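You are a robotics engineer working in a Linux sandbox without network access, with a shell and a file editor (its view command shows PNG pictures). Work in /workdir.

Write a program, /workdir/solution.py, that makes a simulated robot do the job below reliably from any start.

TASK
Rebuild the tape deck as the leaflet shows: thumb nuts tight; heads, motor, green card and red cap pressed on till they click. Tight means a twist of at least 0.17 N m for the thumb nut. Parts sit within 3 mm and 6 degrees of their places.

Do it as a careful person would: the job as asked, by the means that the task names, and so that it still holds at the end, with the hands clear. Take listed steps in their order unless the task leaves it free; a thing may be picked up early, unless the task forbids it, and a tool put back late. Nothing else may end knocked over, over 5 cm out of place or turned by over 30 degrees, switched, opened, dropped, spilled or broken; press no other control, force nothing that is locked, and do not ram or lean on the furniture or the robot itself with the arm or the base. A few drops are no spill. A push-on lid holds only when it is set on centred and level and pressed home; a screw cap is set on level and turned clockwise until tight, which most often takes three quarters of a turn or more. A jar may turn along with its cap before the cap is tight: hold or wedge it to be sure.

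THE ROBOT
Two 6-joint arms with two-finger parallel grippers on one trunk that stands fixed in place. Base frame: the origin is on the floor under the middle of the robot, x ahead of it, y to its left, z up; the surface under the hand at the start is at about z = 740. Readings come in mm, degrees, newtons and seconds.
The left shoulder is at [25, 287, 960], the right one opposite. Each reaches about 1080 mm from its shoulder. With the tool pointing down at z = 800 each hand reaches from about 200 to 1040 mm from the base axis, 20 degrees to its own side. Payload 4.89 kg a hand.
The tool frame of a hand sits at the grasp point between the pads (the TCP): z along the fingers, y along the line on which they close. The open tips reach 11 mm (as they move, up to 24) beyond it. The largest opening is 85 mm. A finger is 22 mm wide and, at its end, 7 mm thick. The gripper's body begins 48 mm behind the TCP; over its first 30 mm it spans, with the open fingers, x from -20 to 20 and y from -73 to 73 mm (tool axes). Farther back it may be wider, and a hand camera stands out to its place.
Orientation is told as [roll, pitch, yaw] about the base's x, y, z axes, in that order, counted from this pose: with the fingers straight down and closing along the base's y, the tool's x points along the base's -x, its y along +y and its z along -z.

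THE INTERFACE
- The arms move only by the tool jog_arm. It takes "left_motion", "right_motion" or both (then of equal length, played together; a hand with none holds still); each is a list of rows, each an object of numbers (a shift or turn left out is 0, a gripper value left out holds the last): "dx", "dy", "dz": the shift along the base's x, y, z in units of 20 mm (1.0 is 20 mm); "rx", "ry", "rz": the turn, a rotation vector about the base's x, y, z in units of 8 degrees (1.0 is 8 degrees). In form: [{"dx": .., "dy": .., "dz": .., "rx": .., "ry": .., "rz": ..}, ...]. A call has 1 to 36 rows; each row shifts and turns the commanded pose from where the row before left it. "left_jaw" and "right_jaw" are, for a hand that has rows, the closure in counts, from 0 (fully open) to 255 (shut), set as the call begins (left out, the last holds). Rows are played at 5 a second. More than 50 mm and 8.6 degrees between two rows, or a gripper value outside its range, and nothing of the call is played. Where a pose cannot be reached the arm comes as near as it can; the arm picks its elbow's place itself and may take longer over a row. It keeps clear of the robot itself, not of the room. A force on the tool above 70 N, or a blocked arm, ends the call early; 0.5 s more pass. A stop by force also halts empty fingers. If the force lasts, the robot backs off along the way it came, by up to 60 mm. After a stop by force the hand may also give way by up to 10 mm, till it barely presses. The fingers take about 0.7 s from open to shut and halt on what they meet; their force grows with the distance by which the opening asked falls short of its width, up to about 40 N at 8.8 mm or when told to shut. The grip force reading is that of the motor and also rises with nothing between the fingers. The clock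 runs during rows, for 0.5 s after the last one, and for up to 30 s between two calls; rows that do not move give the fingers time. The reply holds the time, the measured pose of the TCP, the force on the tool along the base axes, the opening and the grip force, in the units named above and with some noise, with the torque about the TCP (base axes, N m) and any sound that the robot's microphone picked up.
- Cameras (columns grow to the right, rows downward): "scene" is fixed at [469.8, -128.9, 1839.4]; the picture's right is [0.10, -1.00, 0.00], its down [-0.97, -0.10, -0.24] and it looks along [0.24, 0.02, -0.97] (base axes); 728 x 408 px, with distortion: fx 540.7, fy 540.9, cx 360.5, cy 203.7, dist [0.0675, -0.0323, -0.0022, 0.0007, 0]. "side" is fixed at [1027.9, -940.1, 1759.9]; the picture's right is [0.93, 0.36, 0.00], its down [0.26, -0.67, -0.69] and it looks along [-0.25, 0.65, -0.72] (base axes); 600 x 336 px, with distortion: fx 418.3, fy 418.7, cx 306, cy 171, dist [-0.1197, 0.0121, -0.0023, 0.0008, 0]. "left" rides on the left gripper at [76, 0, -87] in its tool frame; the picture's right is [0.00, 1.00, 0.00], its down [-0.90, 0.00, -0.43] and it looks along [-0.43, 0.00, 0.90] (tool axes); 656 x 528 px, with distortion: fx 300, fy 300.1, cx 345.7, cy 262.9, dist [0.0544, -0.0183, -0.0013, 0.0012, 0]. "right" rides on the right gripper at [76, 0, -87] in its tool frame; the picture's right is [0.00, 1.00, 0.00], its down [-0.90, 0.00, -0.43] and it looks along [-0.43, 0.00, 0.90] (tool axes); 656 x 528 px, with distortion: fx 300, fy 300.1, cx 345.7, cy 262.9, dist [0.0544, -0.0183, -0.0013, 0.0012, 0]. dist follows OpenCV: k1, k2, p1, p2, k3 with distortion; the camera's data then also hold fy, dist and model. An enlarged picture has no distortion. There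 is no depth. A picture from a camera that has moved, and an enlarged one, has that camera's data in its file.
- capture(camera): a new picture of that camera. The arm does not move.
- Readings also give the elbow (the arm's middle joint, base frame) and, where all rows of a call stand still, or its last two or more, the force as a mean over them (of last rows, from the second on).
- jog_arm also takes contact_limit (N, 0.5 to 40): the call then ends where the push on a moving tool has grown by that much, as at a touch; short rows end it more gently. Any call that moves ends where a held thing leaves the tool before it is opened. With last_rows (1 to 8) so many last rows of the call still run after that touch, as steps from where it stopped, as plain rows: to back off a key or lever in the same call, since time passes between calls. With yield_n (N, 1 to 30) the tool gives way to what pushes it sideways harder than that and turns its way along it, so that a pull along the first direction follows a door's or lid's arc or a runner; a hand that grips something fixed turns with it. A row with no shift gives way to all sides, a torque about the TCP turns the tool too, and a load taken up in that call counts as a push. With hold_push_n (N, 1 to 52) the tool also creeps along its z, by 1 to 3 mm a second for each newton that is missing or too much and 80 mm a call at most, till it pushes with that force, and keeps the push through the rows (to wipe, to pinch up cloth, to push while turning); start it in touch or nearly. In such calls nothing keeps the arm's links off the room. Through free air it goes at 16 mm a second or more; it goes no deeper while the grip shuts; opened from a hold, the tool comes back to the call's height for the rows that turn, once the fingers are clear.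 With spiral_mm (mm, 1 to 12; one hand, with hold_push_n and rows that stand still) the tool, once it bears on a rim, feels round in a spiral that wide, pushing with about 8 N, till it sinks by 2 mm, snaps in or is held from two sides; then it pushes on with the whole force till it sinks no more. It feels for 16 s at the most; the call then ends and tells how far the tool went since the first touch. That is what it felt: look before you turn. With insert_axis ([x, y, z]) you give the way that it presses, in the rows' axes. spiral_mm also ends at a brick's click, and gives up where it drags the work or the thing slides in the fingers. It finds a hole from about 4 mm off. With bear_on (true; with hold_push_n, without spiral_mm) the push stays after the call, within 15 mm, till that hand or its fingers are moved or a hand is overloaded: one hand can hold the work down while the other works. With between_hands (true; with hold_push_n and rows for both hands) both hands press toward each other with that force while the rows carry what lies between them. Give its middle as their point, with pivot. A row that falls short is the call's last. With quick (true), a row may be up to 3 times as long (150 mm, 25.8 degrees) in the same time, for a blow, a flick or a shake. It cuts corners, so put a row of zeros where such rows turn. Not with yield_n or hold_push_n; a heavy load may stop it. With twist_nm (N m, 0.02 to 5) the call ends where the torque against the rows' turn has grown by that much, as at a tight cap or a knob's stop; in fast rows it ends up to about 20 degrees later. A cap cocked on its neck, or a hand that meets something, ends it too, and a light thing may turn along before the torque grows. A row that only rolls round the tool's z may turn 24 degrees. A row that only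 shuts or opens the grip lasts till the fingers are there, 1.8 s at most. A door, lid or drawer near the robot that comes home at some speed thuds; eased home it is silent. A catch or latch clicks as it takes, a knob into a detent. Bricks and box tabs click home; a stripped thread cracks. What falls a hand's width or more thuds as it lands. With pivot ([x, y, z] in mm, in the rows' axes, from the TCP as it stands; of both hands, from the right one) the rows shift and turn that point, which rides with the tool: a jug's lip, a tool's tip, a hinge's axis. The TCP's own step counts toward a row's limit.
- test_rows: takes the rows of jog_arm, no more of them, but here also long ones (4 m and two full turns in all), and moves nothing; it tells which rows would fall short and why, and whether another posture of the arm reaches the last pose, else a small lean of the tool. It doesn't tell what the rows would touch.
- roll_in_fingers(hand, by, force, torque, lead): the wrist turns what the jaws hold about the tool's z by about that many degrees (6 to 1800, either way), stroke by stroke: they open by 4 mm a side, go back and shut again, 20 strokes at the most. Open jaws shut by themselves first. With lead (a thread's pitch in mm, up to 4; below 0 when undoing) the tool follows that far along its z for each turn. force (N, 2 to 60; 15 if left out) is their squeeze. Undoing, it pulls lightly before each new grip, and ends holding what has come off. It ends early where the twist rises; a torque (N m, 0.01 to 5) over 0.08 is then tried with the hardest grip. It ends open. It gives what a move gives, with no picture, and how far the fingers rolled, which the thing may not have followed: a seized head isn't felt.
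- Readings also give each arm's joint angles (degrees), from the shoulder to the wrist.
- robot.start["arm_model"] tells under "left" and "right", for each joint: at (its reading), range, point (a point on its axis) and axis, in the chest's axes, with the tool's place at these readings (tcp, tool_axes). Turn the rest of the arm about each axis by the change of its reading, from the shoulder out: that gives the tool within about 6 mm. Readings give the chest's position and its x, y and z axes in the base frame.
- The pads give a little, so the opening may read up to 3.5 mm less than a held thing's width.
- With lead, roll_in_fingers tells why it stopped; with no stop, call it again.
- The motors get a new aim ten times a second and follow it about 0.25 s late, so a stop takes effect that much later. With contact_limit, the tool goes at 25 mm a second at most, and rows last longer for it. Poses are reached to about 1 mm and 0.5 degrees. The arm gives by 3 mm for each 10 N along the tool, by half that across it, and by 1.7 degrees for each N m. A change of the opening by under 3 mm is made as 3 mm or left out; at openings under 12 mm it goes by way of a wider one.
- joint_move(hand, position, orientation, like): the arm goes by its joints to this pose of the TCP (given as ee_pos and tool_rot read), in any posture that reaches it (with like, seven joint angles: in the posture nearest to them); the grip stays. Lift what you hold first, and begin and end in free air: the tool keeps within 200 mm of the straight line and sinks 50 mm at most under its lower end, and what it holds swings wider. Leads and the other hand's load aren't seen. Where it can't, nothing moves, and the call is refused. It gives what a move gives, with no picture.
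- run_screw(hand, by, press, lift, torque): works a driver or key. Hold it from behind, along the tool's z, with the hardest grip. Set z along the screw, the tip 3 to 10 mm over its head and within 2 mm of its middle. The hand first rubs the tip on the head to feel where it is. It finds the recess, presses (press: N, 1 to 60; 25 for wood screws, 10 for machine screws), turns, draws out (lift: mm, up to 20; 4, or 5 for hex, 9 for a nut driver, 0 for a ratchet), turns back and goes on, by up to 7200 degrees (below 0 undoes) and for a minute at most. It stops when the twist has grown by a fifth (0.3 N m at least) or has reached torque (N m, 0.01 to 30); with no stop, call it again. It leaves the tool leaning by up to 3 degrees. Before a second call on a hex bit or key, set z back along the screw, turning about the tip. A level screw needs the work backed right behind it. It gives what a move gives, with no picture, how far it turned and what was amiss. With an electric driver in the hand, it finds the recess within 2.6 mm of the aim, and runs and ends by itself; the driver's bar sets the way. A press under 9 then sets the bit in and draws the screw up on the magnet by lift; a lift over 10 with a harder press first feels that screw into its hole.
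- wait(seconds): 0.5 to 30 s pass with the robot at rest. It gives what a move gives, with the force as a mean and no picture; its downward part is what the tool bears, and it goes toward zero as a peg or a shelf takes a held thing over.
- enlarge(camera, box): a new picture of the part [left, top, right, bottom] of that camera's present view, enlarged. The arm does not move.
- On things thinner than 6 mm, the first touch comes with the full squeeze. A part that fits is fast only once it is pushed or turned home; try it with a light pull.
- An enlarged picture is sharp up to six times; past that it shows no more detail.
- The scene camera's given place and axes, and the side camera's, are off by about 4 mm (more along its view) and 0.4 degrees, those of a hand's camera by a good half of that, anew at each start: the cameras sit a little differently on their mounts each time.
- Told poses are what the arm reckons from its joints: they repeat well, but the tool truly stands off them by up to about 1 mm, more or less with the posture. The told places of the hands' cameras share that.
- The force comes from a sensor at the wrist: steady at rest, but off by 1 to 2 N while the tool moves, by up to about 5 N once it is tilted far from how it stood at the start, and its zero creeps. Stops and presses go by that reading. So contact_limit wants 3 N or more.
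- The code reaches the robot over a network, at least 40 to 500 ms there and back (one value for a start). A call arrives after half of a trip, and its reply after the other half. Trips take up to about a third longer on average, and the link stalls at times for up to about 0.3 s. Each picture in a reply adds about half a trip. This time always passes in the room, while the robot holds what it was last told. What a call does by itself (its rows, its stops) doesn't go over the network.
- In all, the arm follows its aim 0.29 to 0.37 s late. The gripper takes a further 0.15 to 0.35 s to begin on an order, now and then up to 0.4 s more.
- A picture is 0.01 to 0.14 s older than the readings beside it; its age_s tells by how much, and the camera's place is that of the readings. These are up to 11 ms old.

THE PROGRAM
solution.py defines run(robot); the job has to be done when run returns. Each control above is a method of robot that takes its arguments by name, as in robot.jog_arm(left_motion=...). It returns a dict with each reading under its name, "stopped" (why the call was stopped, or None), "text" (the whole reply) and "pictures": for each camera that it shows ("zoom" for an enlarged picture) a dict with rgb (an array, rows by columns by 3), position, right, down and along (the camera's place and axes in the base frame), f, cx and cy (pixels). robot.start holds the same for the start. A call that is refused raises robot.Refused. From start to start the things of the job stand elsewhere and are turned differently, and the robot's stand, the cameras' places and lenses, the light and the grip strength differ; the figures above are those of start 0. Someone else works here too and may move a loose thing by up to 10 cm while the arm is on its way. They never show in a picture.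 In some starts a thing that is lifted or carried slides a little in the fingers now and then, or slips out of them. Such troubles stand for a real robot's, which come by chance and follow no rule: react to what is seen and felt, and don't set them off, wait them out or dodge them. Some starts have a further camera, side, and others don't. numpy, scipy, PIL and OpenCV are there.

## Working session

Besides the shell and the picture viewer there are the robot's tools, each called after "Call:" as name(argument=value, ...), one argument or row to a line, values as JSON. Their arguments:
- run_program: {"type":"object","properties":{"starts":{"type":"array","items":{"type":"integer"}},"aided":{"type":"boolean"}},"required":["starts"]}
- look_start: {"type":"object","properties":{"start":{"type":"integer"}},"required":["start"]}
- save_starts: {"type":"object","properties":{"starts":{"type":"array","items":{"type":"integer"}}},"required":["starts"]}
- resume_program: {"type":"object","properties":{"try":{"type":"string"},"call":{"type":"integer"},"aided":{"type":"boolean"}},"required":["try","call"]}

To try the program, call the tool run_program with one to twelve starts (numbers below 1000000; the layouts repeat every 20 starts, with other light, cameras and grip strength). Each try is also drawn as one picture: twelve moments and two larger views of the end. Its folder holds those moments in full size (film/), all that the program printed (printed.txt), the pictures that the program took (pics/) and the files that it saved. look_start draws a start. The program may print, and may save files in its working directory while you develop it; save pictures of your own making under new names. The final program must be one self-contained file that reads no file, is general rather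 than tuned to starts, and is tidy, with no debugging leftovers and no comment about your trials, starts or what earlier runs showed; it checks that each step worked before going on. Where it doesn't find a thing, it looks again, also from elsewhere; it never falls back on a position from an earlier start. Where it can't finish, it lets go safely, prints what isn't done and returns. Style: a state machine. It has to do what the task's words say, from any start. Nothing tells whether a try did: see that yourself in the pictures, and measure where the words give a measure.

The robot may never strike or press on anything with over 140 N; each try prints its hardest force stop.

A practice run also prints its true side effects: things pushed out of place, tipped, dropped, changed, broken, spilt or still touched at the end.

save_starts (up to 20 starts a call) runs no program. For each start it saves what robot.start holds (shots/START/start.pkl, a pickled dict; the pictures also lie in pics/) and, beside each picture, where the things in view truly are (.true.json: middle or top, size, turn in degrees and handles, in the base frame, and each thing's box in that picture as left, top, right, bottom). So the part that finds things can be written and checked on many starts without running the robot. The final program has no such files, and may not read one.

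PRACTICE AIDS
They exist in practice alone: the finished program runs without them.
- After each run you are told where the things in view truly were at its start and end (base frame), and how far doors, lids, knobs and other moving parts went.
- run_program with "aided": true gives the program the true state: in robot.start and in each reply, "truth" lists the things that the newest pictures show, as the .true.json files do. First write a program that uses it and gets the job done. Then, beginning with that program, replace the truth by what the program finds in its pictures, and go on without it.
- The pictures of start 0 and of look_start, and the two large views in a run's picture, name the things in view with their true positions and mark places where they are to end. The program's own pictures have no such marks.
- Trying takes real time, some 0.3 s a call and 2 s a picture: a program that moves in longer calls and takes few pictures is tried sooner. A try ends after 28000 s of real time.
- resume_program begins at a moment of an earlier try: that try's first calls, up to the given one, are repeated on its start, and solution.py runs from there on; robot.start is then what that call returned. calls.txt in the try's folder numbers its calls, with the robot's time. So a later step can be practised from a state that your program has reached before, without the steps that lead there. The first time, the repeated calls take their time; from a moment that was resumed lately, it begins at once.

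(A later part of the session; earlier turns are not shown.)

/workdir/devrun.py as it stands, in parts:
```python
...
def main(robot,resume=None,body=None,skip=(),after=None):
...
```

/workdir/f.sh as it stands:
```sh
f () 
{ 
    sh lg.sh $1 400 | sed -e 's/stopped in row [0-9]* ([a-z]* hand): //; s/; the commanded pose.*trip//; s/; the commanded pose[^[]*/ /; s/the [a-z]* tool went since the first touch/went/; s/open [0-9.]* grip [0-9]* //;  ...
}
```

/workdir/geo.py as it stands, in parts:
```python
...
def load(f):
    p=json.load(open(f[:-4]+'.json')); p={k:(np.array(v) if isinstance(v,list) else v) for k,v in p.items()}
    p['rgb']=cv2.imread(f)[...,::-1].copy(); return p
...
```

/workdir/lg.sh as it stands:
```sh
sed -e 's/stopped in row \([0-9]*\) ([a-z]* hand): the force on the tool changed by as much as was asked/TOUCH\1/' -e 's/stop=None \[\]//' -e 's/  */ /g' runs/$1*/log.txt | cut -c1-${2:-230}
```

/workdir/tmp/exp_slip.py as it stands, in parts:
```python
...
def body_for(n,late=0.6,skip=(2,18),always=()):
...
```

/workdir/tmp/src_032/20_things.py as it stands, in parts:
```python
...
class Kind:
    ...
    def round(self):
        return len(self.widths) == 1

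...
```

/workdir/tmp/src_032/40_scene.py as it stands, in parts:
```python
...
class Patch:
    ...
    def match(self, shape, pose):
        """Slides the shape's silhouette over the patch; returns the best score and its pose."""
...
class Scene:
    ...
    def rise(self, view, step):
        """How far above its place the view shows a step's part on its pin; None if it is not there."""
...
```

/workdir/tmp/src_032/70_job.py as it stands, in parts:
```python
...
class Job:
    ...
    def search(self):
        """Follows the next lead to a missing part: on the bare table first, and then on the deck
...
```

View /workdir/tmp/m.png

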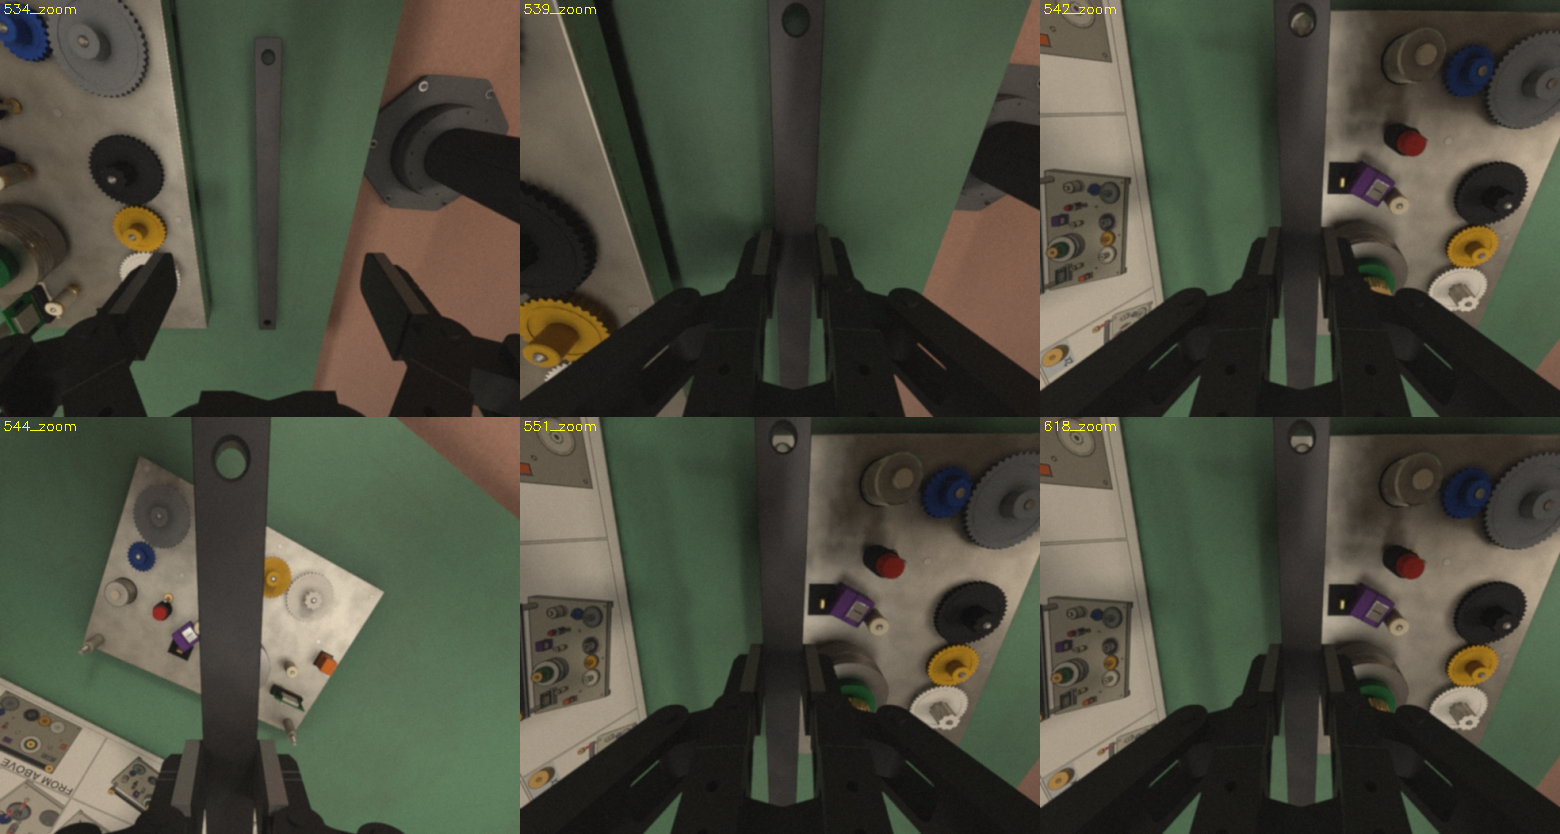

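```bash
cd /workdir && cat > tmp/stat1.py <<'EOF'
import glob,re,collections,numpy as np
D=collections.defaultdict(list);R=collections.defaultdict(list);H=collections.defaultdict(list)
for f in sorted(glob.glob('/workdir/runs/02[0-9]_*/log.txt')+glob.glob('/workdir/runs/03[0-9]_*/log.txt')):
    st=k=None
    for l in open(f):
        m=re.match(r'== (\w+) \[(.*?)\]',l)
        if m: st,k=m.groups();continue
        m=re.search(r'#(\d+) deck change.*support ([\d.]+)',l)
        if m: D[k,st].append((float(m[2]),f.split('/')[-2]+'#'+m[1]))
        m=re.search(r'#(\d+) rise.*\*(-?[\d.]+):([\d.]+)',l)
        if m: R[k,st].append((float(m[3]),float(m[2]),f.split('/')[-2]+'#'+m[1]))
        m=re.search(r'#(\d+) held.*support ([\d.]+)',l)
        if m: H[k,st].append((float(m[2]),f.split('/')[-2]+'#'+m[1]))
for name,T in (('deck',D),('rise',R),('held',H)):
    print(name)
    for key,v in T.items():
        if len(v)>5 and (name!='deck' or key[1]=='aim'): v.sort();print('  ',key,len(v),np.percentile([x[0] for x in v],[0,5,25,50]).round(2),v[0][1:],v[1][1:])
EOF
python tmp/stat1.py
```

```text
deck
   ('dull drum half', 'aim') 52 [0.81 0.84 0.86 0.88] ('027_start60#16',) ('027_start56#16',)
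   ('shiny drum half', 'aim') 54 [0.82 0.85 0.92 0.95] ('030_start70#40',) ('030_start70#42',)
   ('thumb nut', 'aim') 85 [0.35 0.7  0.86 0.93] ('031_start74#337',) ('020_start45#148',)
   ('pinch roller', 'aim') 48 [0.81 0.82 0.85 0.87] ('027_start56#45',) ('020_start52#35',)
   ('guide roller', 'aim') 95 [0.74 0.84 0.89 0.92] ('027_start54#53',) ('027_start56#63',)
   ('audio head', 'aim') 49 [0.63 0.79 0.9  0.93] ('028_start65#110',) ('020_start45#59',)
   ('erase head', 'aim') 46 [0.53 0.72 0.78 0.87] ('027_start56#88',) ('027_start54#103',)
   ('red cap', 'aim') 59 [0.79 0.82 0.84 0.88] ('028_start65#144',) ('028_start64#136',)
   ('green card', 'aim') 46 [0.78 0.8  0.84 0.89] ('027_start58#153',) ('028_start67#135',)
   ('motor', 'aim') 42 [0.69 0.76 0.82 0.85] ('027_start60#139',) ('031_start73#191',)
   ('black reel table', 'aim') 52 [0.67 0.7  0.73 0.76] ('027_start54#158',) ('028_start64#194',)
   ('idler gear', 'aim') 52 [0.65 0.71 0.93 0.97] ('028_start67#175',) ('020_start50#113',)
   ('white reel table', 'aim') 48 [0.62 0.64 0.69 0.72] ('028_start62#260',) ('031_start75#225',)
   ('small gear', 'aim') 52 [0.68 0.8  0.87 0.89] ('028_start65#224',) ('028_start65#222',)
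   ('large cam gear', 'aim') 51 [0.6  0.66 0.7  0.76] ('028_start65#238',) ('027_start61#188',)
   ('bridge bar', 'aim') 38 [0.77 0.79 0.84 0.89] ('020_start50#141',) ('031_start75#260',)
rise
   ('dull drum half', 'check') 30 [0.72 0.76 0.84 0.88] (-0.2, '020_start50#17') (-0.4, '030_start70#31')
   ('shiny drum half', 'check') 30 [0.28 0.58 0.8  0.84] (0.3, '028_start62#45') (0.0, '027_start56#30')
   ('thumb nut', 'check') 54 [0.16 0.59 0.92 0.96] (1.7, '020_start53#153') (-0.0, '020_start53#155')
   ('pinch roller', 'check') 28 [0.74 0.89 0.94 0.96] (-0.2, '031_start75#86') (0.3, '020_start49#41')
   ('guide roller', 'check') 55 [0.79 0.84 0.9  0.92] (-1.6, '028_start67#51') (0.2, '020_start49#48')
   ('audio head', 'check') 28 [0.03 0.45 0.9  0.94] (0.4, '020_start51#69') (0.4, '020_start51#67')
   ('erase head', 'check') 26 [0.51 0.74 0.94 0.96] (-0.1, '020_start48#74') (-1.6, '020_start50#75')
   ('red cap', 'check') 24 [0.65 0.69 0.88 0.92] (-0.5, '031_start75#137') (-0.8, '031_start76#145')
   ('green card', 'check') 26 [0.69 0.87 0.91 0.92] (0.9, '020_start53#92') (-0.3, '031_start76#170')
   ('motor', 'check') 24 [0.7  0.81 0.85 0.87] (-0.1, '031_start76#187') (-0.1, '027_start58#169')
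   ('black reel table', 'check') 29 [0.37 0.38 0.43 0.46] (0.4, '027_start59#130') (-0.7, '031_start76#204')
   ('idler gear', 'check') 29 [0.58 0.59 0.62 0.64] (0.1, '020_start52#115') (0.1, '031_start76#213')
   ('white reel table', 'check') 27 [0.49 0.5  0.53 0.56] (-0.2, '027_start54#182') (-0.8, '020_start45#120')
   ('small gear', 'check') 29 [0.54 0.54 0.56 0.59] (-0.3, '031_start74#249') (0.0, '031_start75#237')
   ('large cam gear', 'check') 28 [0.5  0.51 0.55 0.57] (-0.7, '028_start65#241') (-0.3, '028_start67#215')
   ('bridge bar', 'check') 21 [0.5  0.73 0.82 0.9 ] (-0.3, '020_start50#146') (-3.5, '027_start55#191')
held
   ('dull drum half', 'pick') 46 [0.71 0.73 0.77 0.82] ('031_start74#15',) ('027_start60#12',)
   ('dull drum half', 'aim') 52 [0.85 0.88 0.89 0.91] ('028_start65#15',) ('028_start65#13',)
   ('shiny drum half', 'pick') 42 [0.31 0.69 0.74 0.8 ] ('027_start56#23',) ('031_start71#21',)
   ('shiny drum half', 'aim') 54 [0.33 0.71 0.78 0.8 ] ('027_start56#26',) ('027_start56#24',)
   ('thumb nut', 'pick') 155 [0.26 0.73 0.79 0.88] ('027_start56#220',) ('027_start56#32',)
   ('thumb nut', 'aim') 85 [0.25 0.83 0.87 0.89] ('027_start56#221',) ('027_start56#223',)
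   ('pinch roller', 'pick') 35 [0.29 0.48 0.72 0.81] ('031_start75#74',) ('027_start56#41',)
   ('pinch roller', 'aim') 48 [0.44 0.47 0.86 0.91] ('031_start75#82',) ('027_start56#44',)
   ('guide roller', 'pick') 76 [0.53 0.74 0.87 0.89] ('028_start66#54',) ('028_start66#59',)
   ('guide roller', 'aim') 95 [0.59 0.84 0.89 0.93] ('027_start56#60',) ('027_start56#62',)
   ('audio head', 'pick') 74 [0.51 0.58 0.73 0.83] ('027_start54#77',) ('021_start51#2',)
   ('audio head', 'set_aside') 35 [0.64 0.71 0.94 0.97] ('027_start57#67',) ('027_start56#69',)
   ('audio head', 'aim') 55 [0.52 0.7  0.82 0.86] ('027_start56#74',) ('027_start56#72',)
   ('erase head', 'pick') 64 [0.42 0.62 0.76 0.85] ('027_start56#80',) ('031_start76#119',)
   ('erase head', 'set_aside') 33 [0.51 0.82 0.96 0.98] ('027_start56#81',) ('028_start62#105',)
   ('erase head', 'aim') 46 [0.66 0.72 0.77 0.81] ('028_start67#113',) ('031_start76#120',)
   ('red cap', 'pick') 43 [0.44 0.66 0.8  0.86] ('031_start76#128',) ('031_start74#145',)
   ('red cap', 'aim') 59 [0.48 0.63 0.86 0.92] ('031_start76#141',) ('031_start76#139',)
   ('green card', 'pick') 85 [0.47 0.57 0.69 0.83] ('027_start58#116',) ('027_start60#112',)
   ('green card', 'set_aside') 47 [0.43 0.58 0.67 0.7 ] ('027_start58#117',) ('026_start51#36',)
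   ('green card', 'aim') 46 [0.83 0.85 0.87 0.87] ('031_start76#166',) ('031_start73#173',)
   ('motor', 'pick') 74 [0.35 0.66 0.76 0.84] ('027_start56#148',) ('027_start56#145',)
   ('motor', 'set_aside') 39 [0.59 0.71 0.78 0.85] ('027_start56#146',) ('031_start74#190',)
   ('motor', 'aim') 42 [0.31 0.73 0.87 0.9 ] ('027_start56#149',) ('027_start56#151',)
   ('black reel table', 'pick') 44 [0.32 0.38 0.4  0.42] ('030_start68#46',) ('028_start66#230',)
   ('black reel table', 'aim') 52 [0.34 0.35 0.37 0.39] ('027_start59#126',) ('028_start65#182',)
   ('idler gear', 'pick') 35 [0.32 0.49 0.56 0.58] ('027_start56#166',) ('028_start66#239',)
   ('idler gear', 'aim') 52 [0.32 0.5  0.53 0.56] ('027_start56#169',) ('027_start56#167',)
   ('white reel table', 'pick') 38 [0.34 0.48 0.51 0.55] ('027_start56#175',) ('027_start54#175',)
   ('white reel table', 'aim') 48 [0.26 0.39 0.44 0.46] ('027_start56#176',) ('027_start56#178',)
   ('small gear', 'pick') 40 [0.34 0.42 0.49 0.53] ('031_start74#242',) ('028_start63#236',)
   ('small gear', 'aim') 52 [0.4  0.43 0.46 0.48] ('027_start61#175',) ('028_start67#195',)
   ('large cam gear', 'pick') 45 [0.48 0.49 0.54 0.56] ('030_start70#111',) ('020_start50#132',)
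   ('large cam gear', 'aim') 51 [0.41 0.44 0.48 0.52] ('027_start59#160',) ('028_start67#209',)
   ('bridge bar', 'pick') 27 [0.57 0.68 0.81 0.86] ('027_start54#202',) ('031_start74#265',)
   ('bridge bar', 'aim') 38 [0.79 0.82 0.87 0.88] ('031_start75#259',) ('020_start50#140',)
   ('shiny drum half', 'set_aside') 6 [0.68 0.69 0.73 0.74] ('031_start76#30',) ('031_start71#22',)
   ('thumb nut', 'set_aside') 90 [0.7  0.73 0.77 0.8 ] ('031_start74#47',) ('031_start74#321',)
   ('large cam gear', 'set_aside') 7 [0.44 0.46 0.54 0.55] ('031_start71#254',) ('026_start51#44',)
   ('dull drum half', 'set_aside') 6 [0.89 0.89 0.89 0.92] ('027_start61#13',) ('029_start69#18',)
   ('red cap', 'set_aside') 13 [0.67 0.71 0.8  0.87] ('031_start76#131',) ('031_start74#146',)
   ('black reel table', 'set_aside') 7 [0.29 0.34 0.45 0.46] ('030_start68#47',) ('027_start61#140',)
   ('guide roller', 'set_aside') 12 [0.7  0.78 0.91 0.92] ('031_start73#102',) ('028_start63#45',)
```

```bash
cd /workdir && cat runs/032_start104/pics/000_left.json | tr -d '\n ' | cut -c1-80; cat > solution.py <<'EOF'
import sys,json; sys.path[:0]=['/workdir','/workdir/tmp']
import numpy as np
import devrun,exp_slip,sol
def run(robot):
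    p=json.load(open('/workdir/runs/032_start104/pics/000_left.json'))['position']
    if np.linalg.norm(np.subtract(robot.start['pictures']['left']['position'],p))<0.5: return devrun.main(robot)
    sol.SETBACKS=6
    devrun.main(robot,body=exp_slip.body_for(0,skip=tuple(range(3,16)),always=(2,17,18)))
EOF
```

```text
{"position":[577.9,305.3,1094.8],"right":[0.0002,1.0,0.0006],"down":[0.9031,-0.0
```

Call:
run_program(
  starts=[104,77,78,79,80],
)

```text
start 104: the program ran to its end; ended at 1401 s after 601 calls; force stops 0; side effects: none; picture: runs/033_start104/film.png
truly, at the start (base frame, mm): deck chassis middle [725.0, -44.0, 779.0], turned -86.0 degrees; dull drum half middle [1012.0, 240.0, 752.0], turned -17.0 degrees; shiny drum half middle [553.0, -340.0, 751.0], turned -13.0 degrees; large cam gear middle [821.0, 435.0, 749.0], turned 70.0 degrees; reel table middle [974.0, -367.0, 751.0], turned -70.0 degrees; reel table middle [775.0, 281.0, 751.0], turned 158.0 degrees; idler gear middle [887.0, -98.0, 748.0], turned -58.0 degrees; small gear middle [662.0, 354.0, 748.0], turned 134.0 degrees; guide roller middle [689.0, -227.0, 750.0], turned -89.0 degrees; guide roller middle [726.0, 226.0, 750.0], turned -103.0 degrees; pinch roller middle [608.0, -243.0, 751.0], turned -172.0 degrees; bridge bar middle [570.0, -31.0, 744.0], turned -86.0 degrees; roller cap middle [678.0, 172.0, 745.0], turned -109.0 degrees; loading motor middle [687.0, -446.0, 752.0], turned -108.0 degrees; erase head middle [614.0, 132.0, 747.0], turned -47.0 degrees; audio head middle [756.0, -241.0, 748.0], turned 47.0 degrees
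truly, at the end (base frame, mm): deck chassis middle [725.0, -44.0, 779.0], turned -86.0 degrees; dull drum half middle [759.0, -11.0, 782.0], turned -27.0 degrees; shiny drum half middle [758.0, -11.0, 795.0], turned 8.0 degrees; large cam gear middle [821.0, 435.0, 749.0], turned 70.0 degrees; reel table middle [974.0, -367.0, 751.0], turned -70.0 degrees; reel table middle [775.0, 281.0, 751.0], turned 158.0 degrees; idler gear middle [887.0, -98.0, 748.0], turned -58.0 degrees; small gear middle [662.0, 354.0, 748.0], turned 134.0 degrees; guide roller middle [744.0, -66.0, 779.0], turned -40.0 degrees; guide roller middle [737.0, 41.0, 779.0], turned 156.0 degrees; pinch roller middle [750.0, -108.0, 779.0], turned -123.0 degrees; bridge bar middle [570.0, -31.0, 744.0], turned -86.0 degrees; roller cap middle [678.0, 172.0, 745.0], turned -109.0 degrees; loading motor middle [687.0, -446.0, 752.0], turned -108.0 degrees; erase head middle [614.0, 132.0, 747.0], turned -47.0 degrees; audio head middle [774.0, -247.0, 752.0], turned 91.0 degrees
Stopped, because the audio head is not where it seemed to be.
Not mounted: audio head, erase head, red cap, green card, motor, black reel table, idler gear, white reel table, small gear, large cam gear, bridge bar, thumb nut, thumb nut

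start 77: the program ran to its end; ended at 1283 s after 340 calls; force stops 0; side effects: none; picture: runs/033_start77/film.png
truly, at the start (base frame, mm): deck chassis middle [722.0, -16.0, 779.0], turned -82.0 degrees; dull drum half middle [536.0, 243.0, 752.0], turned -76.0 degrees; shiny drum half middle [751.0, -442.0, 751.0], turned 15.0 degrees; large cam gear middle [668.0, 350.0, 749.0], turned 12.0 degrees; reel table middle [605.0, -262.0, 751.0], turned -55.0 degrees; reel table middle [978.0, 200.0, 751.0], turned -79.0 degrees; idler gear middle [719.0, -248.0, 748.0], turned -47.0 degrees; small gear middle [507.0, 128.0, 748.0], turned -78.0 degrees; guide roller middle [479.0, -288.0, 750.0], turned 83.0 degrees; guide roller middle [701.0, 239.0, 750.0], turned 76.0 degrees; pinch roller middle [473.0, -324.0, 751.0], turned -157.0 degrees; bridge bar middle [573.0, -65.0, 744.0], turned -90.0 degrees; roller cap middle [776.0, 201.0, 745.0], turned 100.0 degrees; loading motor middle [686.0, -325.0, 752.0], turned -54.0 degrees; erase head middle [525.0, -5.0, 747.0], turned -70.0 degrees; audio head middle [794.0, -194.0, 748.0], turned 85.0 degrees
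truly, at the end (base frame, mm): deck chassis middle [722.0, -15.0, 779.0], turned -82.0 degrees; dull drum half middle [753.0, 19.0, 782.0], turned 37.0 degrees; shiny drum half middle [754.0, 19.0, 795.0], turned 38.0 degrees; large cam gear middle [668.0, 350.0, 749.0], turned 12.0 degrees; reel table middle [605.0, -262.0, 751.0], turned -55.0 degrees; reel table middle [978.0, 200.0, 751.0], turned -79.0 degrees; idler gear middle [719.0, -248.0, 748.0], turned -47.0 degrees; small gear middle [507.0, 128.0, 748.0], turned -78.0 degrees; guide roller middle [479.0, -288.0, 750.0], turned 83.0 degrees; guide roller middle [701.0, 239.0, 750.0], turned 76.0 degrees; pinch roller middle [473.0, -324.0, 751.0], turned -157.0 degrees; bridge bar middle [804.0, -4.0, 804.0], turned -82.0 degrees; roller cap middle [776.0, 201.0, 745.0], turned 100.0 degrees; loading motor middle [686.0, -325.0, 752.0], turned -54.0 degrees; erase head middle [525.0, -5.0, 747.0], turned -70.0 degrees; audio head middle [794.0, -194.0, 748.0], turned 85.0 degrees
The tape deck is rebuilt.

start 78: the program ran to its end; ended at 1318 s after 424 calls; force stops 0; side effects: none; picture: runs/033_start78/film.png
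truly, at the start (base frame, mm): deck chassis middle [650.0, -114.0, 779.0], turned -90.0 degrees; dull drum half middle [779.0, 83.0, 752.0], turned 115.0 degrees; shiny drum half middle [723.0, -460.0, 751.0], turned 117.0 degrees; large cam gear middle [476.0, 244.0, 749.0], turned -67.0 degrees; reel table middle [643.0, -340.0, 751.0], turned -100.0 degrees; reel table middle [668.0, 118.0, 751.0], turned -57.0 degrees; idler gear middle [473.0, -385.0, 748.0], turned 16.0 degrees; small gear middle [765.0, 295.0, 748.0], turned -89.0 degrees; guide roller middle [498.0, -252.0, 750.0], turned 22.0 degrees; guide roller middle [595.0, 263.0, 750.0], turned 5.0 degrees; pinch roller middle [489.0, -328.0, 751.0], turned 145.0 degrees; bridge bar middle [498.0, -41.0, 744.0], turned -92.0 degrees; roller cap middle [523.0, 146.0, 745.0], turned 82.0 degrees; loading motor middle [798.0, -198.0, 752.0], turned 125.0 degrees; erase head middle [558.0, 85.0, 747.0], turned 155.0 degrees; audio head middle [523.0, -578.0, 748.0], turned 147.0 degrees
truly, at the end (base frame, mm): deck chassis middle [649.0, -113.0, 779.0], turned -90.0 degrees; dull drum half middle [686.0, -84.0, 782.0], turned -125.0 degrees; shiny drum half middle [686.0, -84.0, 795.0], turned 131.0 degrees; large cam gear middle [476.0, 244.0, 749.0], turned -67.0 degrees; reel table middle [643.0, -340.0, 751.0], turned -100.0 degrees; reel table middle [668.0, 118.0, 751.0], turned -57.0 degrees; idler gear middle [473.0, -385.0, 748.0], turned 16.0 degrees; small gear middle [765.0, 295.0, 748.0], turned -89.0 degrees; guide roller middle [498.0, -252.0, 750.0], turned 22.0 degrees; guide roller middle [595.0, 263.0, 750.0], turned 5.0 degrees; pinch roller middle [489.0, -328.0, 751.0],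 turned 145.0 degrees; bridge bar middle [731.0, -113.0, 804.0], turned -90.0 degrees; roller cap middle [523.0, 146.0, 745.0], turned 82.0 degrees; loading motor middle [798.0, -198.0, 752.0], turned 125.0 degrees; erase head middle [538.0, 78.0, 747.0], turned 137.0 degrees; audio head middle [523.0, -578.0, 748.0], turned 147.0 degrees
The tape deck is rebuilt.

start 79: the program ran to its end; ended at 1178 s after 344 calls; force stops 0; side effects: none; picture: runs/033_start79/film.png
truly, at the start (base frame, mm): deck chassis middle [627.0, 98.0, 779.0], turned -90.0 degrees; dull drum half middle [694.0, 509.0, 752.0], turned 174.0 degrees; shiny drum half middle [604.0, -166.0, 751.0], turned -3.0 degrees; large cam gear middle [482.0, 425.0, 749.0], turned 45.0 degrees; reel table middle [476.0, -91.0, 751.0], turned -141.0 degrees; reel table middle [590.0, 458.0, 751.0], turned -59.0 degrees; idler gear middle [821.0, -203.0, 748.0], turned -169.0 degrees; small gear middle [487.0, 218.0, 748.0], turned -170.0 degrees; guide roller middle [538.0, -366.0, 750.0], turned 66.0 degrees; guide roller middle [473.0, 108.0, 750.0], turned 18.0 degrees; pinch roller middle [386.0, -82.0, 751.0], turned -113.0 degrees; bridge bar middle [436.0, 129.0, 744.0], turned -89.0 degrees; roller cap middle [362.0, 303.0, 745.0], turned 25.0 degrees; loading motor middle [495.0, -267.0, 752.0], turned 61.0 degrees; erase head middle [473.0, 300.0, 747.0], turned 1.0 degrees; audio head middle [443.0, -171.0, 748.0], turned -10.0 degrees
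truly, at the end (base frame, mm): deck chassis middle [627.0, 99.0, 779.0], turned -90.0 degrees; dull drum half middle [663.0, 129.0, 782.0], turned 146.0 degrees; shiny drum half middle [663.0, 129.0, 795.0], turned -3.0 degrees; large cam gear middle [482.0, 425.0, 749.0], turned 45.0 degrees; reel table middle [476.0, -91.0, 751.0], turned -141.0 degrees; reel table middle [590.0, 458.0, 751.0], turned -59.0 degrees; idler gear middle [821.0, -203.0, 748.0], turned -169.0 degrees; small gear middle [487.0, 218.0, 748.0], turned -170.0 degrees; guide roller middle [538.0, -366.0, 750.0], turned 66.0 degrees; guide roller middle [473.0, 108.0, 750.0], turned 18.0 degrees; pinch roller middle [386.0, -82.0, 751.0], turned -113.0 degrees; bridge bar middle [709.0, 99.0, 804.0], turned 90.0 degrees; roller cap middle [362.0, 303.0, 745.0], turned 25.0 degrees; loading motor middle [495.0, -267.0, 752.0], turned 61.0 degrees; erase head middle [473.0, 300.0, 747.0], turned 1.0 degrees; audio head middle [443.0, -171.0, 748.0], turned -10.0 degrees
The tape deck is rebuilt.

start 80: the program ran to its end; ended at 1763 s after 687 calls; force stops 0; side effects: none; picture: runs/033_start80/film.png
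truly, at the start (base frame, mm): deck chassis middle [757.0, -58.0, 779.0], turned 179.0 degrees; dull drum half middle [862.0, 433.0, 752.0], turned 102.0 degrees; shiny drum half middle [850.0, -237.0, 751.0], turned 84.0 degrees; large cam gear middle [673.0, 372.0, 749.0], turned 135.0 degrees; reel table middle [872.0, -374.0, 751.0], turned 6.0 degrees; reel table middle [963.0, 279.0, 751.0], turned -162.0 degrees; idler gear middle [557.0, -418.0, 748.0], turned 36.0 degrees; small gear middle [693.0, 141.0, 748.0], turned 155.0 degrees; guide roller middle [808.0, -362.0, 750.0], turned 68.0 degrees; guide roller middle [868.0, 131.0, 750.0], turned -119.0 degrees; pinch roller middle [611.0, -305.0, 751.0], turned 43.0 degrees; bridge bar middle [554.0, -32.0, 744.0], turned 81.0 degrees; roller cap middle [679.0, 79.0, 745.0], turned -112.0 degrees; loading motor middle [645.0, -201.0, 752.0], turned -21.0 degrees; erase head middle [613.0, 199.0, 747.0], turned 112.0 degrees; audio head middle [766.0, -332.0, 748.0], turned 16.0 degrees
truly, at the end (base frame, mm): deck chassis middle [758.0, -58.0, 779.0], turned 179.0 degrees; dull drum half middle [787.0, -94.0, 782.0], turned -79.0 degrees; shiny drum half middle [787.0, -94.0, 795.0], turned 98.0 degrees; large cam gear middle [673.0, 372.0, 749.0], turned 135.0 degrees; reel table middle [872.0, -374.0, 751.0], turned 6.0 degrees; reel table middle [963.0, 279.0, 751.0], turned -162.0 degrees; idler gear middle [557.0, -418.0, 748.0], turned 36.0 degrees; small gear middle [693.0, 141.0, 748.0], turned 155.0 degrees; guide roller middle [808.0, -362.0, 750.0], turned 68.0 degrees; guide roller middle [868.0, 131.0, 750.0], turned -119.0 degrees; pinch roller middle [611.0, -305.0, 751.0], turned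 43.0 degrees; bridge bar middle [757.0, -139.0, 804.0], turned 179.0 degrees; roller cap middle [679.0, 79.0, 745.0], turned -112.0 degrees; loading motor middle [645.0, -201.0, 752.0], turned -21.0 degrees; erase head middle [613.0, 199.0, 747.0], turned 112.0 degrees; audio head middle [766.0, -332.0, 748.0], turned 16.0 degrees
Stopped, because the thumb nut does not come to lie well.
Not mounted: thumb nut, thumb nut
The tape deck is rebuilt.
```

```bash
cd /workdir; head -22 runs/033_start104/log.txt | cut -c1-260; . ./f.sh; f 033_start104 195 290 200
```

```text
wall 01:42:48
== survey [dull drum half] call 0 t=0 real=0
  mount right [ 0.95  7.54  4.41  1.45 -0.78 -0.13] deck [721.71 -44.03 764.  ] -85.56 support [0.46 0.17 0.19 0.4  0.08]
     resid [-0.16 -0.42  0.81 -0.   -0.    0.09]
     resid [-0.41 -0.08 -0.02  0.   -0.    0.22]
     resid [ 0.27  0.18 -0.29 -0.    0.    0.07]
     resid [ 0.69  0.48 -0.41 -0.    0.   -0.21]
     resid [-0.77  1.45 -0.99 -0.    0.   -0.39]
  mount left [-2.29 -2.01  1.33 -0.31 -0.11  0.02] deck [724.46 -43.85 764.  ] -85.66 support [0.73 0.65 0.75 0.71 0.78]
     resid [-0.27  0.21 -0.04  0.    0.   -0.09]
     resid [ 0.23 -0.08 -0.07 -0.    0.    0.01]
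     resid [-0.11  0.21  0.01 -0.    0.   -0.04]
     resid [ 0.08 -0.19  0.41  0.    0.    0.04]
     resid [ 0.02 -0.13 -0.06 -0.   -0.    0.01]
   [('dull drum', [1011.0, 241.0], 0.88), ('white ree', [973.0, -372.0], 0.79), ('idler gea', [883.0, -104.0], 0.76), ('thumb nut', [843.0, 303.0], 0.9), ('thumb nut', [827.0, -340.0], 0.86), ('large cam', [820.0, 435.0], 0.78), ('black ree', [775.0, 282.0], 0
== choose [dull drum half] call 53 t=94 real=93
== approach [dull drum half] call 53 t=94 real=93
  #11 [('dull drum', 0.88)]
== pick [dull drum half] call 55 t=106 real=101
  plan left 2.8 w23 (1007,241,781 y-15 l-25) (845,175,781 y-0 l-25) aside
   gripped open 24.0 grip 38 F [1.2, -1.3, 1.3] M [0.19, 0.1, 0.04] stop=None []
  #12 held [13.55 -0.38 40.16] change [-0.1  -0.04  0.05 -0.    0.    0.  ] support 0.84
== lower [pinch roller] call 196 t=512
 entry off [ 0. 0.06 33.28 -0.1 -0.01 0.05] F [0.9, 0.0, 0.1] M [0.01, 0.13, 0.03] 
 lowered off [0.1 0.16 0.48 0.4 0.02 0.04] F [0.6, 0.3, 0.8] M [-0.05, 0.08, 0.04] stop=TOUCH11 []
 #64 pre [-0.34 -0.04 0.48] support 0.84
 #65 deck change [-0.13 0.35 0. 0. 0. -0.07] support 0.86
 #66 rise *-0.4:0.97 -0.3:0.97 6.7:0.50 8.0:0.48
== next_step [pinch roller] call 202 t=520
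== approach [guide roller] call 202 t=520
 #67 [('guide rol', 0.94)]
== pick [guide roller] call 204 t=524
 plan left 0.3 w13 (726,226,769 y0 l-0) (736,42,798 y-101 l-0) mounts
 gripped F [0.8, 0.2, 0.5] M [-0.02, 0.11, 0.01] 
 #68 held [-0.05 -0.26 29.9 ] change [-0.38 -0.04 0. 0. -0. 0. ] support 0.83
== aim [guide roller] call 210 t=534
 #69 held [-0.06 -0.24 29.9 ] change [-0.01 0.02 -0. 0. -0. 0. ] support 0.89
 #70 deck change [-0.39 -0.67 0. 0. 0. -0.06] support 0.89
 #71 held [-0.06 -0.24 29.9 ] change [-0. 0. 0. 0. -0. 0.] support 0.91
 #72 deck change [ 0.11 -0.2 0. 0. -0. -0.09] support 0.86
== lower [guide roller] call 214 t=540
 entry off [ 0.2 -0.25 26.98 0.07 -0.12 -0.07] F [0.7, 0.6, 0.0] M [-0.09, 0.1, 0.01] 
 lowered off [-0. -0.05 -0.12 0.03 0.2 -0.07] F [-0.5, 1.3, 6.5] M [-0.05, 0.16, 0.03] 
 #73 pre [ 0.54 0.06 -0.12] support 0.79
 #74 deck change [ 0.07 0.42 -0. -0. -0. 0.08] support 0.90
 #75 rise *-0.0:0.91 0.2:0.91 3.3:0.67 10.5:0.43
== next_step [guide roller] call 221 t=550
== approach [guide roller] call 221 t=550
 #76 [('guide rol', 0.92)]
== pick [guide roller] call 224 t=561
 plan right 0.1 w13 (685,-225,769 y-0 l-0) (744,-67,798 y49 l0) mounts
 gripped F [-0.1, 0.4, -0.6] M [-0.08, -0.01, 0.01] 
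 #77 held [ 2.7 1.91 29.81] change [2.61 1.85 0.01 0. 0. 0. ] support 0.58
== aim [guide roller] call 230 t=572
 #78 held [ 2.7 1.99 29.81] change [-0. 0.08 -0. 0. 0. 0. ] support 0.54
 #79 deck change [-3.9 -0.81 -0. 0. -0. 0.19] support 0.73
 #80 held [ 2.7 2.03 29.81] change [0. 0.03 0. 0. 0. 0. ] support 0.51
 #81 deck change [-0.96 0.33 -0. 0. -0. -0.11] support 0.73
== lower [guide roller] call 234 t=576
 entry off [ 0.24 -0.11 27.18 0.15 -0.13 0. ] F [0.7, 0.7, -0.5] M [-0.09, 0.1, 0.01] 
 lowered off [ 0.24 -0.11 22.98 -0.16 0.27 0. ] F [0.0, 0.3, 0.5] M [-0.05, 0.06, 0.0] stop=TOUCH4 []
 wiggled off [ 0.94 -0.01 22.78 -0.14 -0.01 0. ] F [-0.4, -0.6, 8.6] M [-0.07, -0.01, 0.01] 
 spiral off [-0.86 -2.71 -0.12 0.37 -0.19 0. ] F [-0.2, 0.0, 1.5] M [-0.04, 0.01, 0.0] stop=it sank and bears again, or is held from two sides ['went: [-1.9, -2.9, -23.1]']
 straightened off [-0.96 -2.71 -0.12 -0.13 -0.15 0.01] F [0.0, 0.2, 0.3] M [-0.06, 0.01, 0.01] 
 #82 pre [ 2.98 -0.26 -0.13] support 0.55
 #83 deck change [ 1.23 -0.32 -0. 0. -0. 0.05] support 0.74
 #84 rise *-2.1:0.78 1.3:0.47 7.0:0.31 9.4:0.23
== next_step [guide roller] call 243 t=594
== approach [audio head] call 243 t=594
 #85 [('thumb nut', 0.86), ('audio hea_', 0.87)]
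== pick [audio head] call 245 t=600
 plan right 5.3 w22 (765,-246,766 y-42 l45) (757,-250,766 y-0 l-45) aside
 gripped F [0.2, 0.0, -2.2] M [0.13, 0.23, 0.06] 
 #86 held [ 6.89 -1.2 31.55] change [ 1.36 -0.9 1.36 -0.01 0. 0.01] support 0.51
== set_aside [audio head] call 251 t=610
 #87 held [ 6.89 -1.26 31.55] change [ 0. -0.05 -0. -0. 0. -0. ] support 0.60
 put F [0.8, -1.1, 2.5] M [0.12, 0.19, 0.16] stop=TOUCH7 []
== approach [audio head] call 257 t=623
 #88 [('audio hea', 0.81)]
== pick [audio head] call 259 t=625
 plan right 2.1 w22 (772,-247,773 y1 l-0) (777,-75,798 y4 l0) mounts
 gripped F [-0.1, 0.4, -0.3] M [-0.05, -0.02, 0.0] 
 #89 held [-6.07 0.63 32.9 ] change [-6.19 0.11 -0. 0. 0. 0.04] support 0.44
== aim [audio head] call 265 t=636
 #90 held [-6.07 0.64 32.9 ] change [-0.01 0.01 -0. 0. 0. 0. ] support 0.46
 #91 deck change [ 0.04 2.57 0. -0. -0. 0.33] support 0.73
 #92 held [-6.08 0.63 32.9 ] change [-0.01 -0.01 -0. 0. 0. 0. ] support 0.41
 #93 deck change [-1.44 3.12 -0. -0. 0. 0.15] support 0.74
== lower [audio head] call 269 t=640
 entry off [-0.18 0.05 12.28 -0.1 -0.01 -0.3 ] F [0.1, 0.2, -0.6] M [-0.03, 0.02, -0.01] 
 lowered off [ 0.02 0.25 8.48 -0.1 -0.01 -0.3 ] F [-0.1, 0.4, 0.5] M [-0.07, 0.06, 0.01] stop=TOUCH4 []
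 wiggled off [ 0.22 0.35 8.38 -0.17 -0.42 -0.4 ] F [-0.9, -0.9, 12.6] M [-0.16, -0.04, -0.02] 
 wiggled off [ 0.22 0.15 8.38 0.05 -0.6 0.1 ] F [-4.4, -0.4, 23.5] M [-0.1, -0.07, -0.01] 
 spiral off [-3.08 -1.95 0.48 0.47 0.34 0.1 ] F [-0.4, -0.2, 0.1] M [0.0, -0.02, 0.01] stop=it sank and bears again, or is held from two sides ['went: [-3.0, -2.0, -7.8]']
 straightened off [-3.08 -1.95 0.48 -0.09 -0.11 0.1 ] F [0.0, 0.2, -0.9] M [-0.05, 0.0, 0.0] 
== press [audio head] call 277 t=663
 pushed off [-3.28 -1.95 0.28 0.15 -0.59 0.2 ] F [-3.6, -3.1, 22.1] M [0.09, 0.03, 0.03] 
 pushed off [-3.38 -1.95 0.18 0.19 -0.99 0.2 ] F [-4.3, -1.3, 32.6] M [0.13, -0.04, 0.04] 
 pushed off [-3.48 -1.95 0.08 0.2 -1.09 0.2 ] F [-5.3, 0.5, 38.8] M [0.02, -0.04, 0.0] 
 #94 deck change [-0.37 0.22 -0. -0. -0. 0.09] support 0.69
 #95 rise *-2.2:0.23 3.5:0.28 7.5:0.25
 TROUBLE the audio head does not go on F [-5.3, 0.5, 38.8] M [0.02, -0.04, 0.0] stop=None ['2.95 times; it has an f, cx and cy of its own']
== aim [audio head] call 282 t=673
 #96 held [-6.09 0.63 32.89] change [-0.01 0. -0. 0. 0. 0. ] support 0.47
 #97 deck change [ 1.93 -1.84 0. -0. -0. -0.21] support 0.52
 #98 held [-6.1 0.65 32.89] change [-0.01 0.03 -0. 0. 0. 0. ] support 0.42
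 #99 deck change [-0.98 1.27 -0. -0. -0. 0.15] support 0.69
== lower [audio head] call 286 t=676
 entry off [-0.64 0.04 11.38 0.4 0.04 0.17] F [0.5, -0.2, -0.8] M [0.0, 0.08, 0.0] 
 lowered off [-0.64 0.34 8.38 -0.15 -0.52 0.17] F [0.1, 0.3, 0.6] M [-0.03, 0.02, 0.01] stop=TOUCH4 []
 wiggled off [-0.34 0.44 8.28 -0.22 -0.92 0.17] F [-1.9, -1.6, 12.4] M [-0.12, -0.09, -0.02] 
 wiggled off [-0.34 0.34 8.28 -0.12 -0.91 0.07] F [-4.5, 0.0, 23.5] M [-0.13, -0.08, -0.01] 
 spiral off [-3.64 -1.86 0.18 0.48 0.24 0.17] F [-0.6, 0.1, 0.8] M [-0.06, 0.0, -0.01] stop=it sank and bears again, or is held from two sides ['went: [-3.4, -2.1, -7.8]']
 straightened off [-3.74 -1.96 0.18 -0.18 -0.22 0.17] F [0.6, 0.4, -1.0] M [-0.07, 0.1, -0.01] 
```

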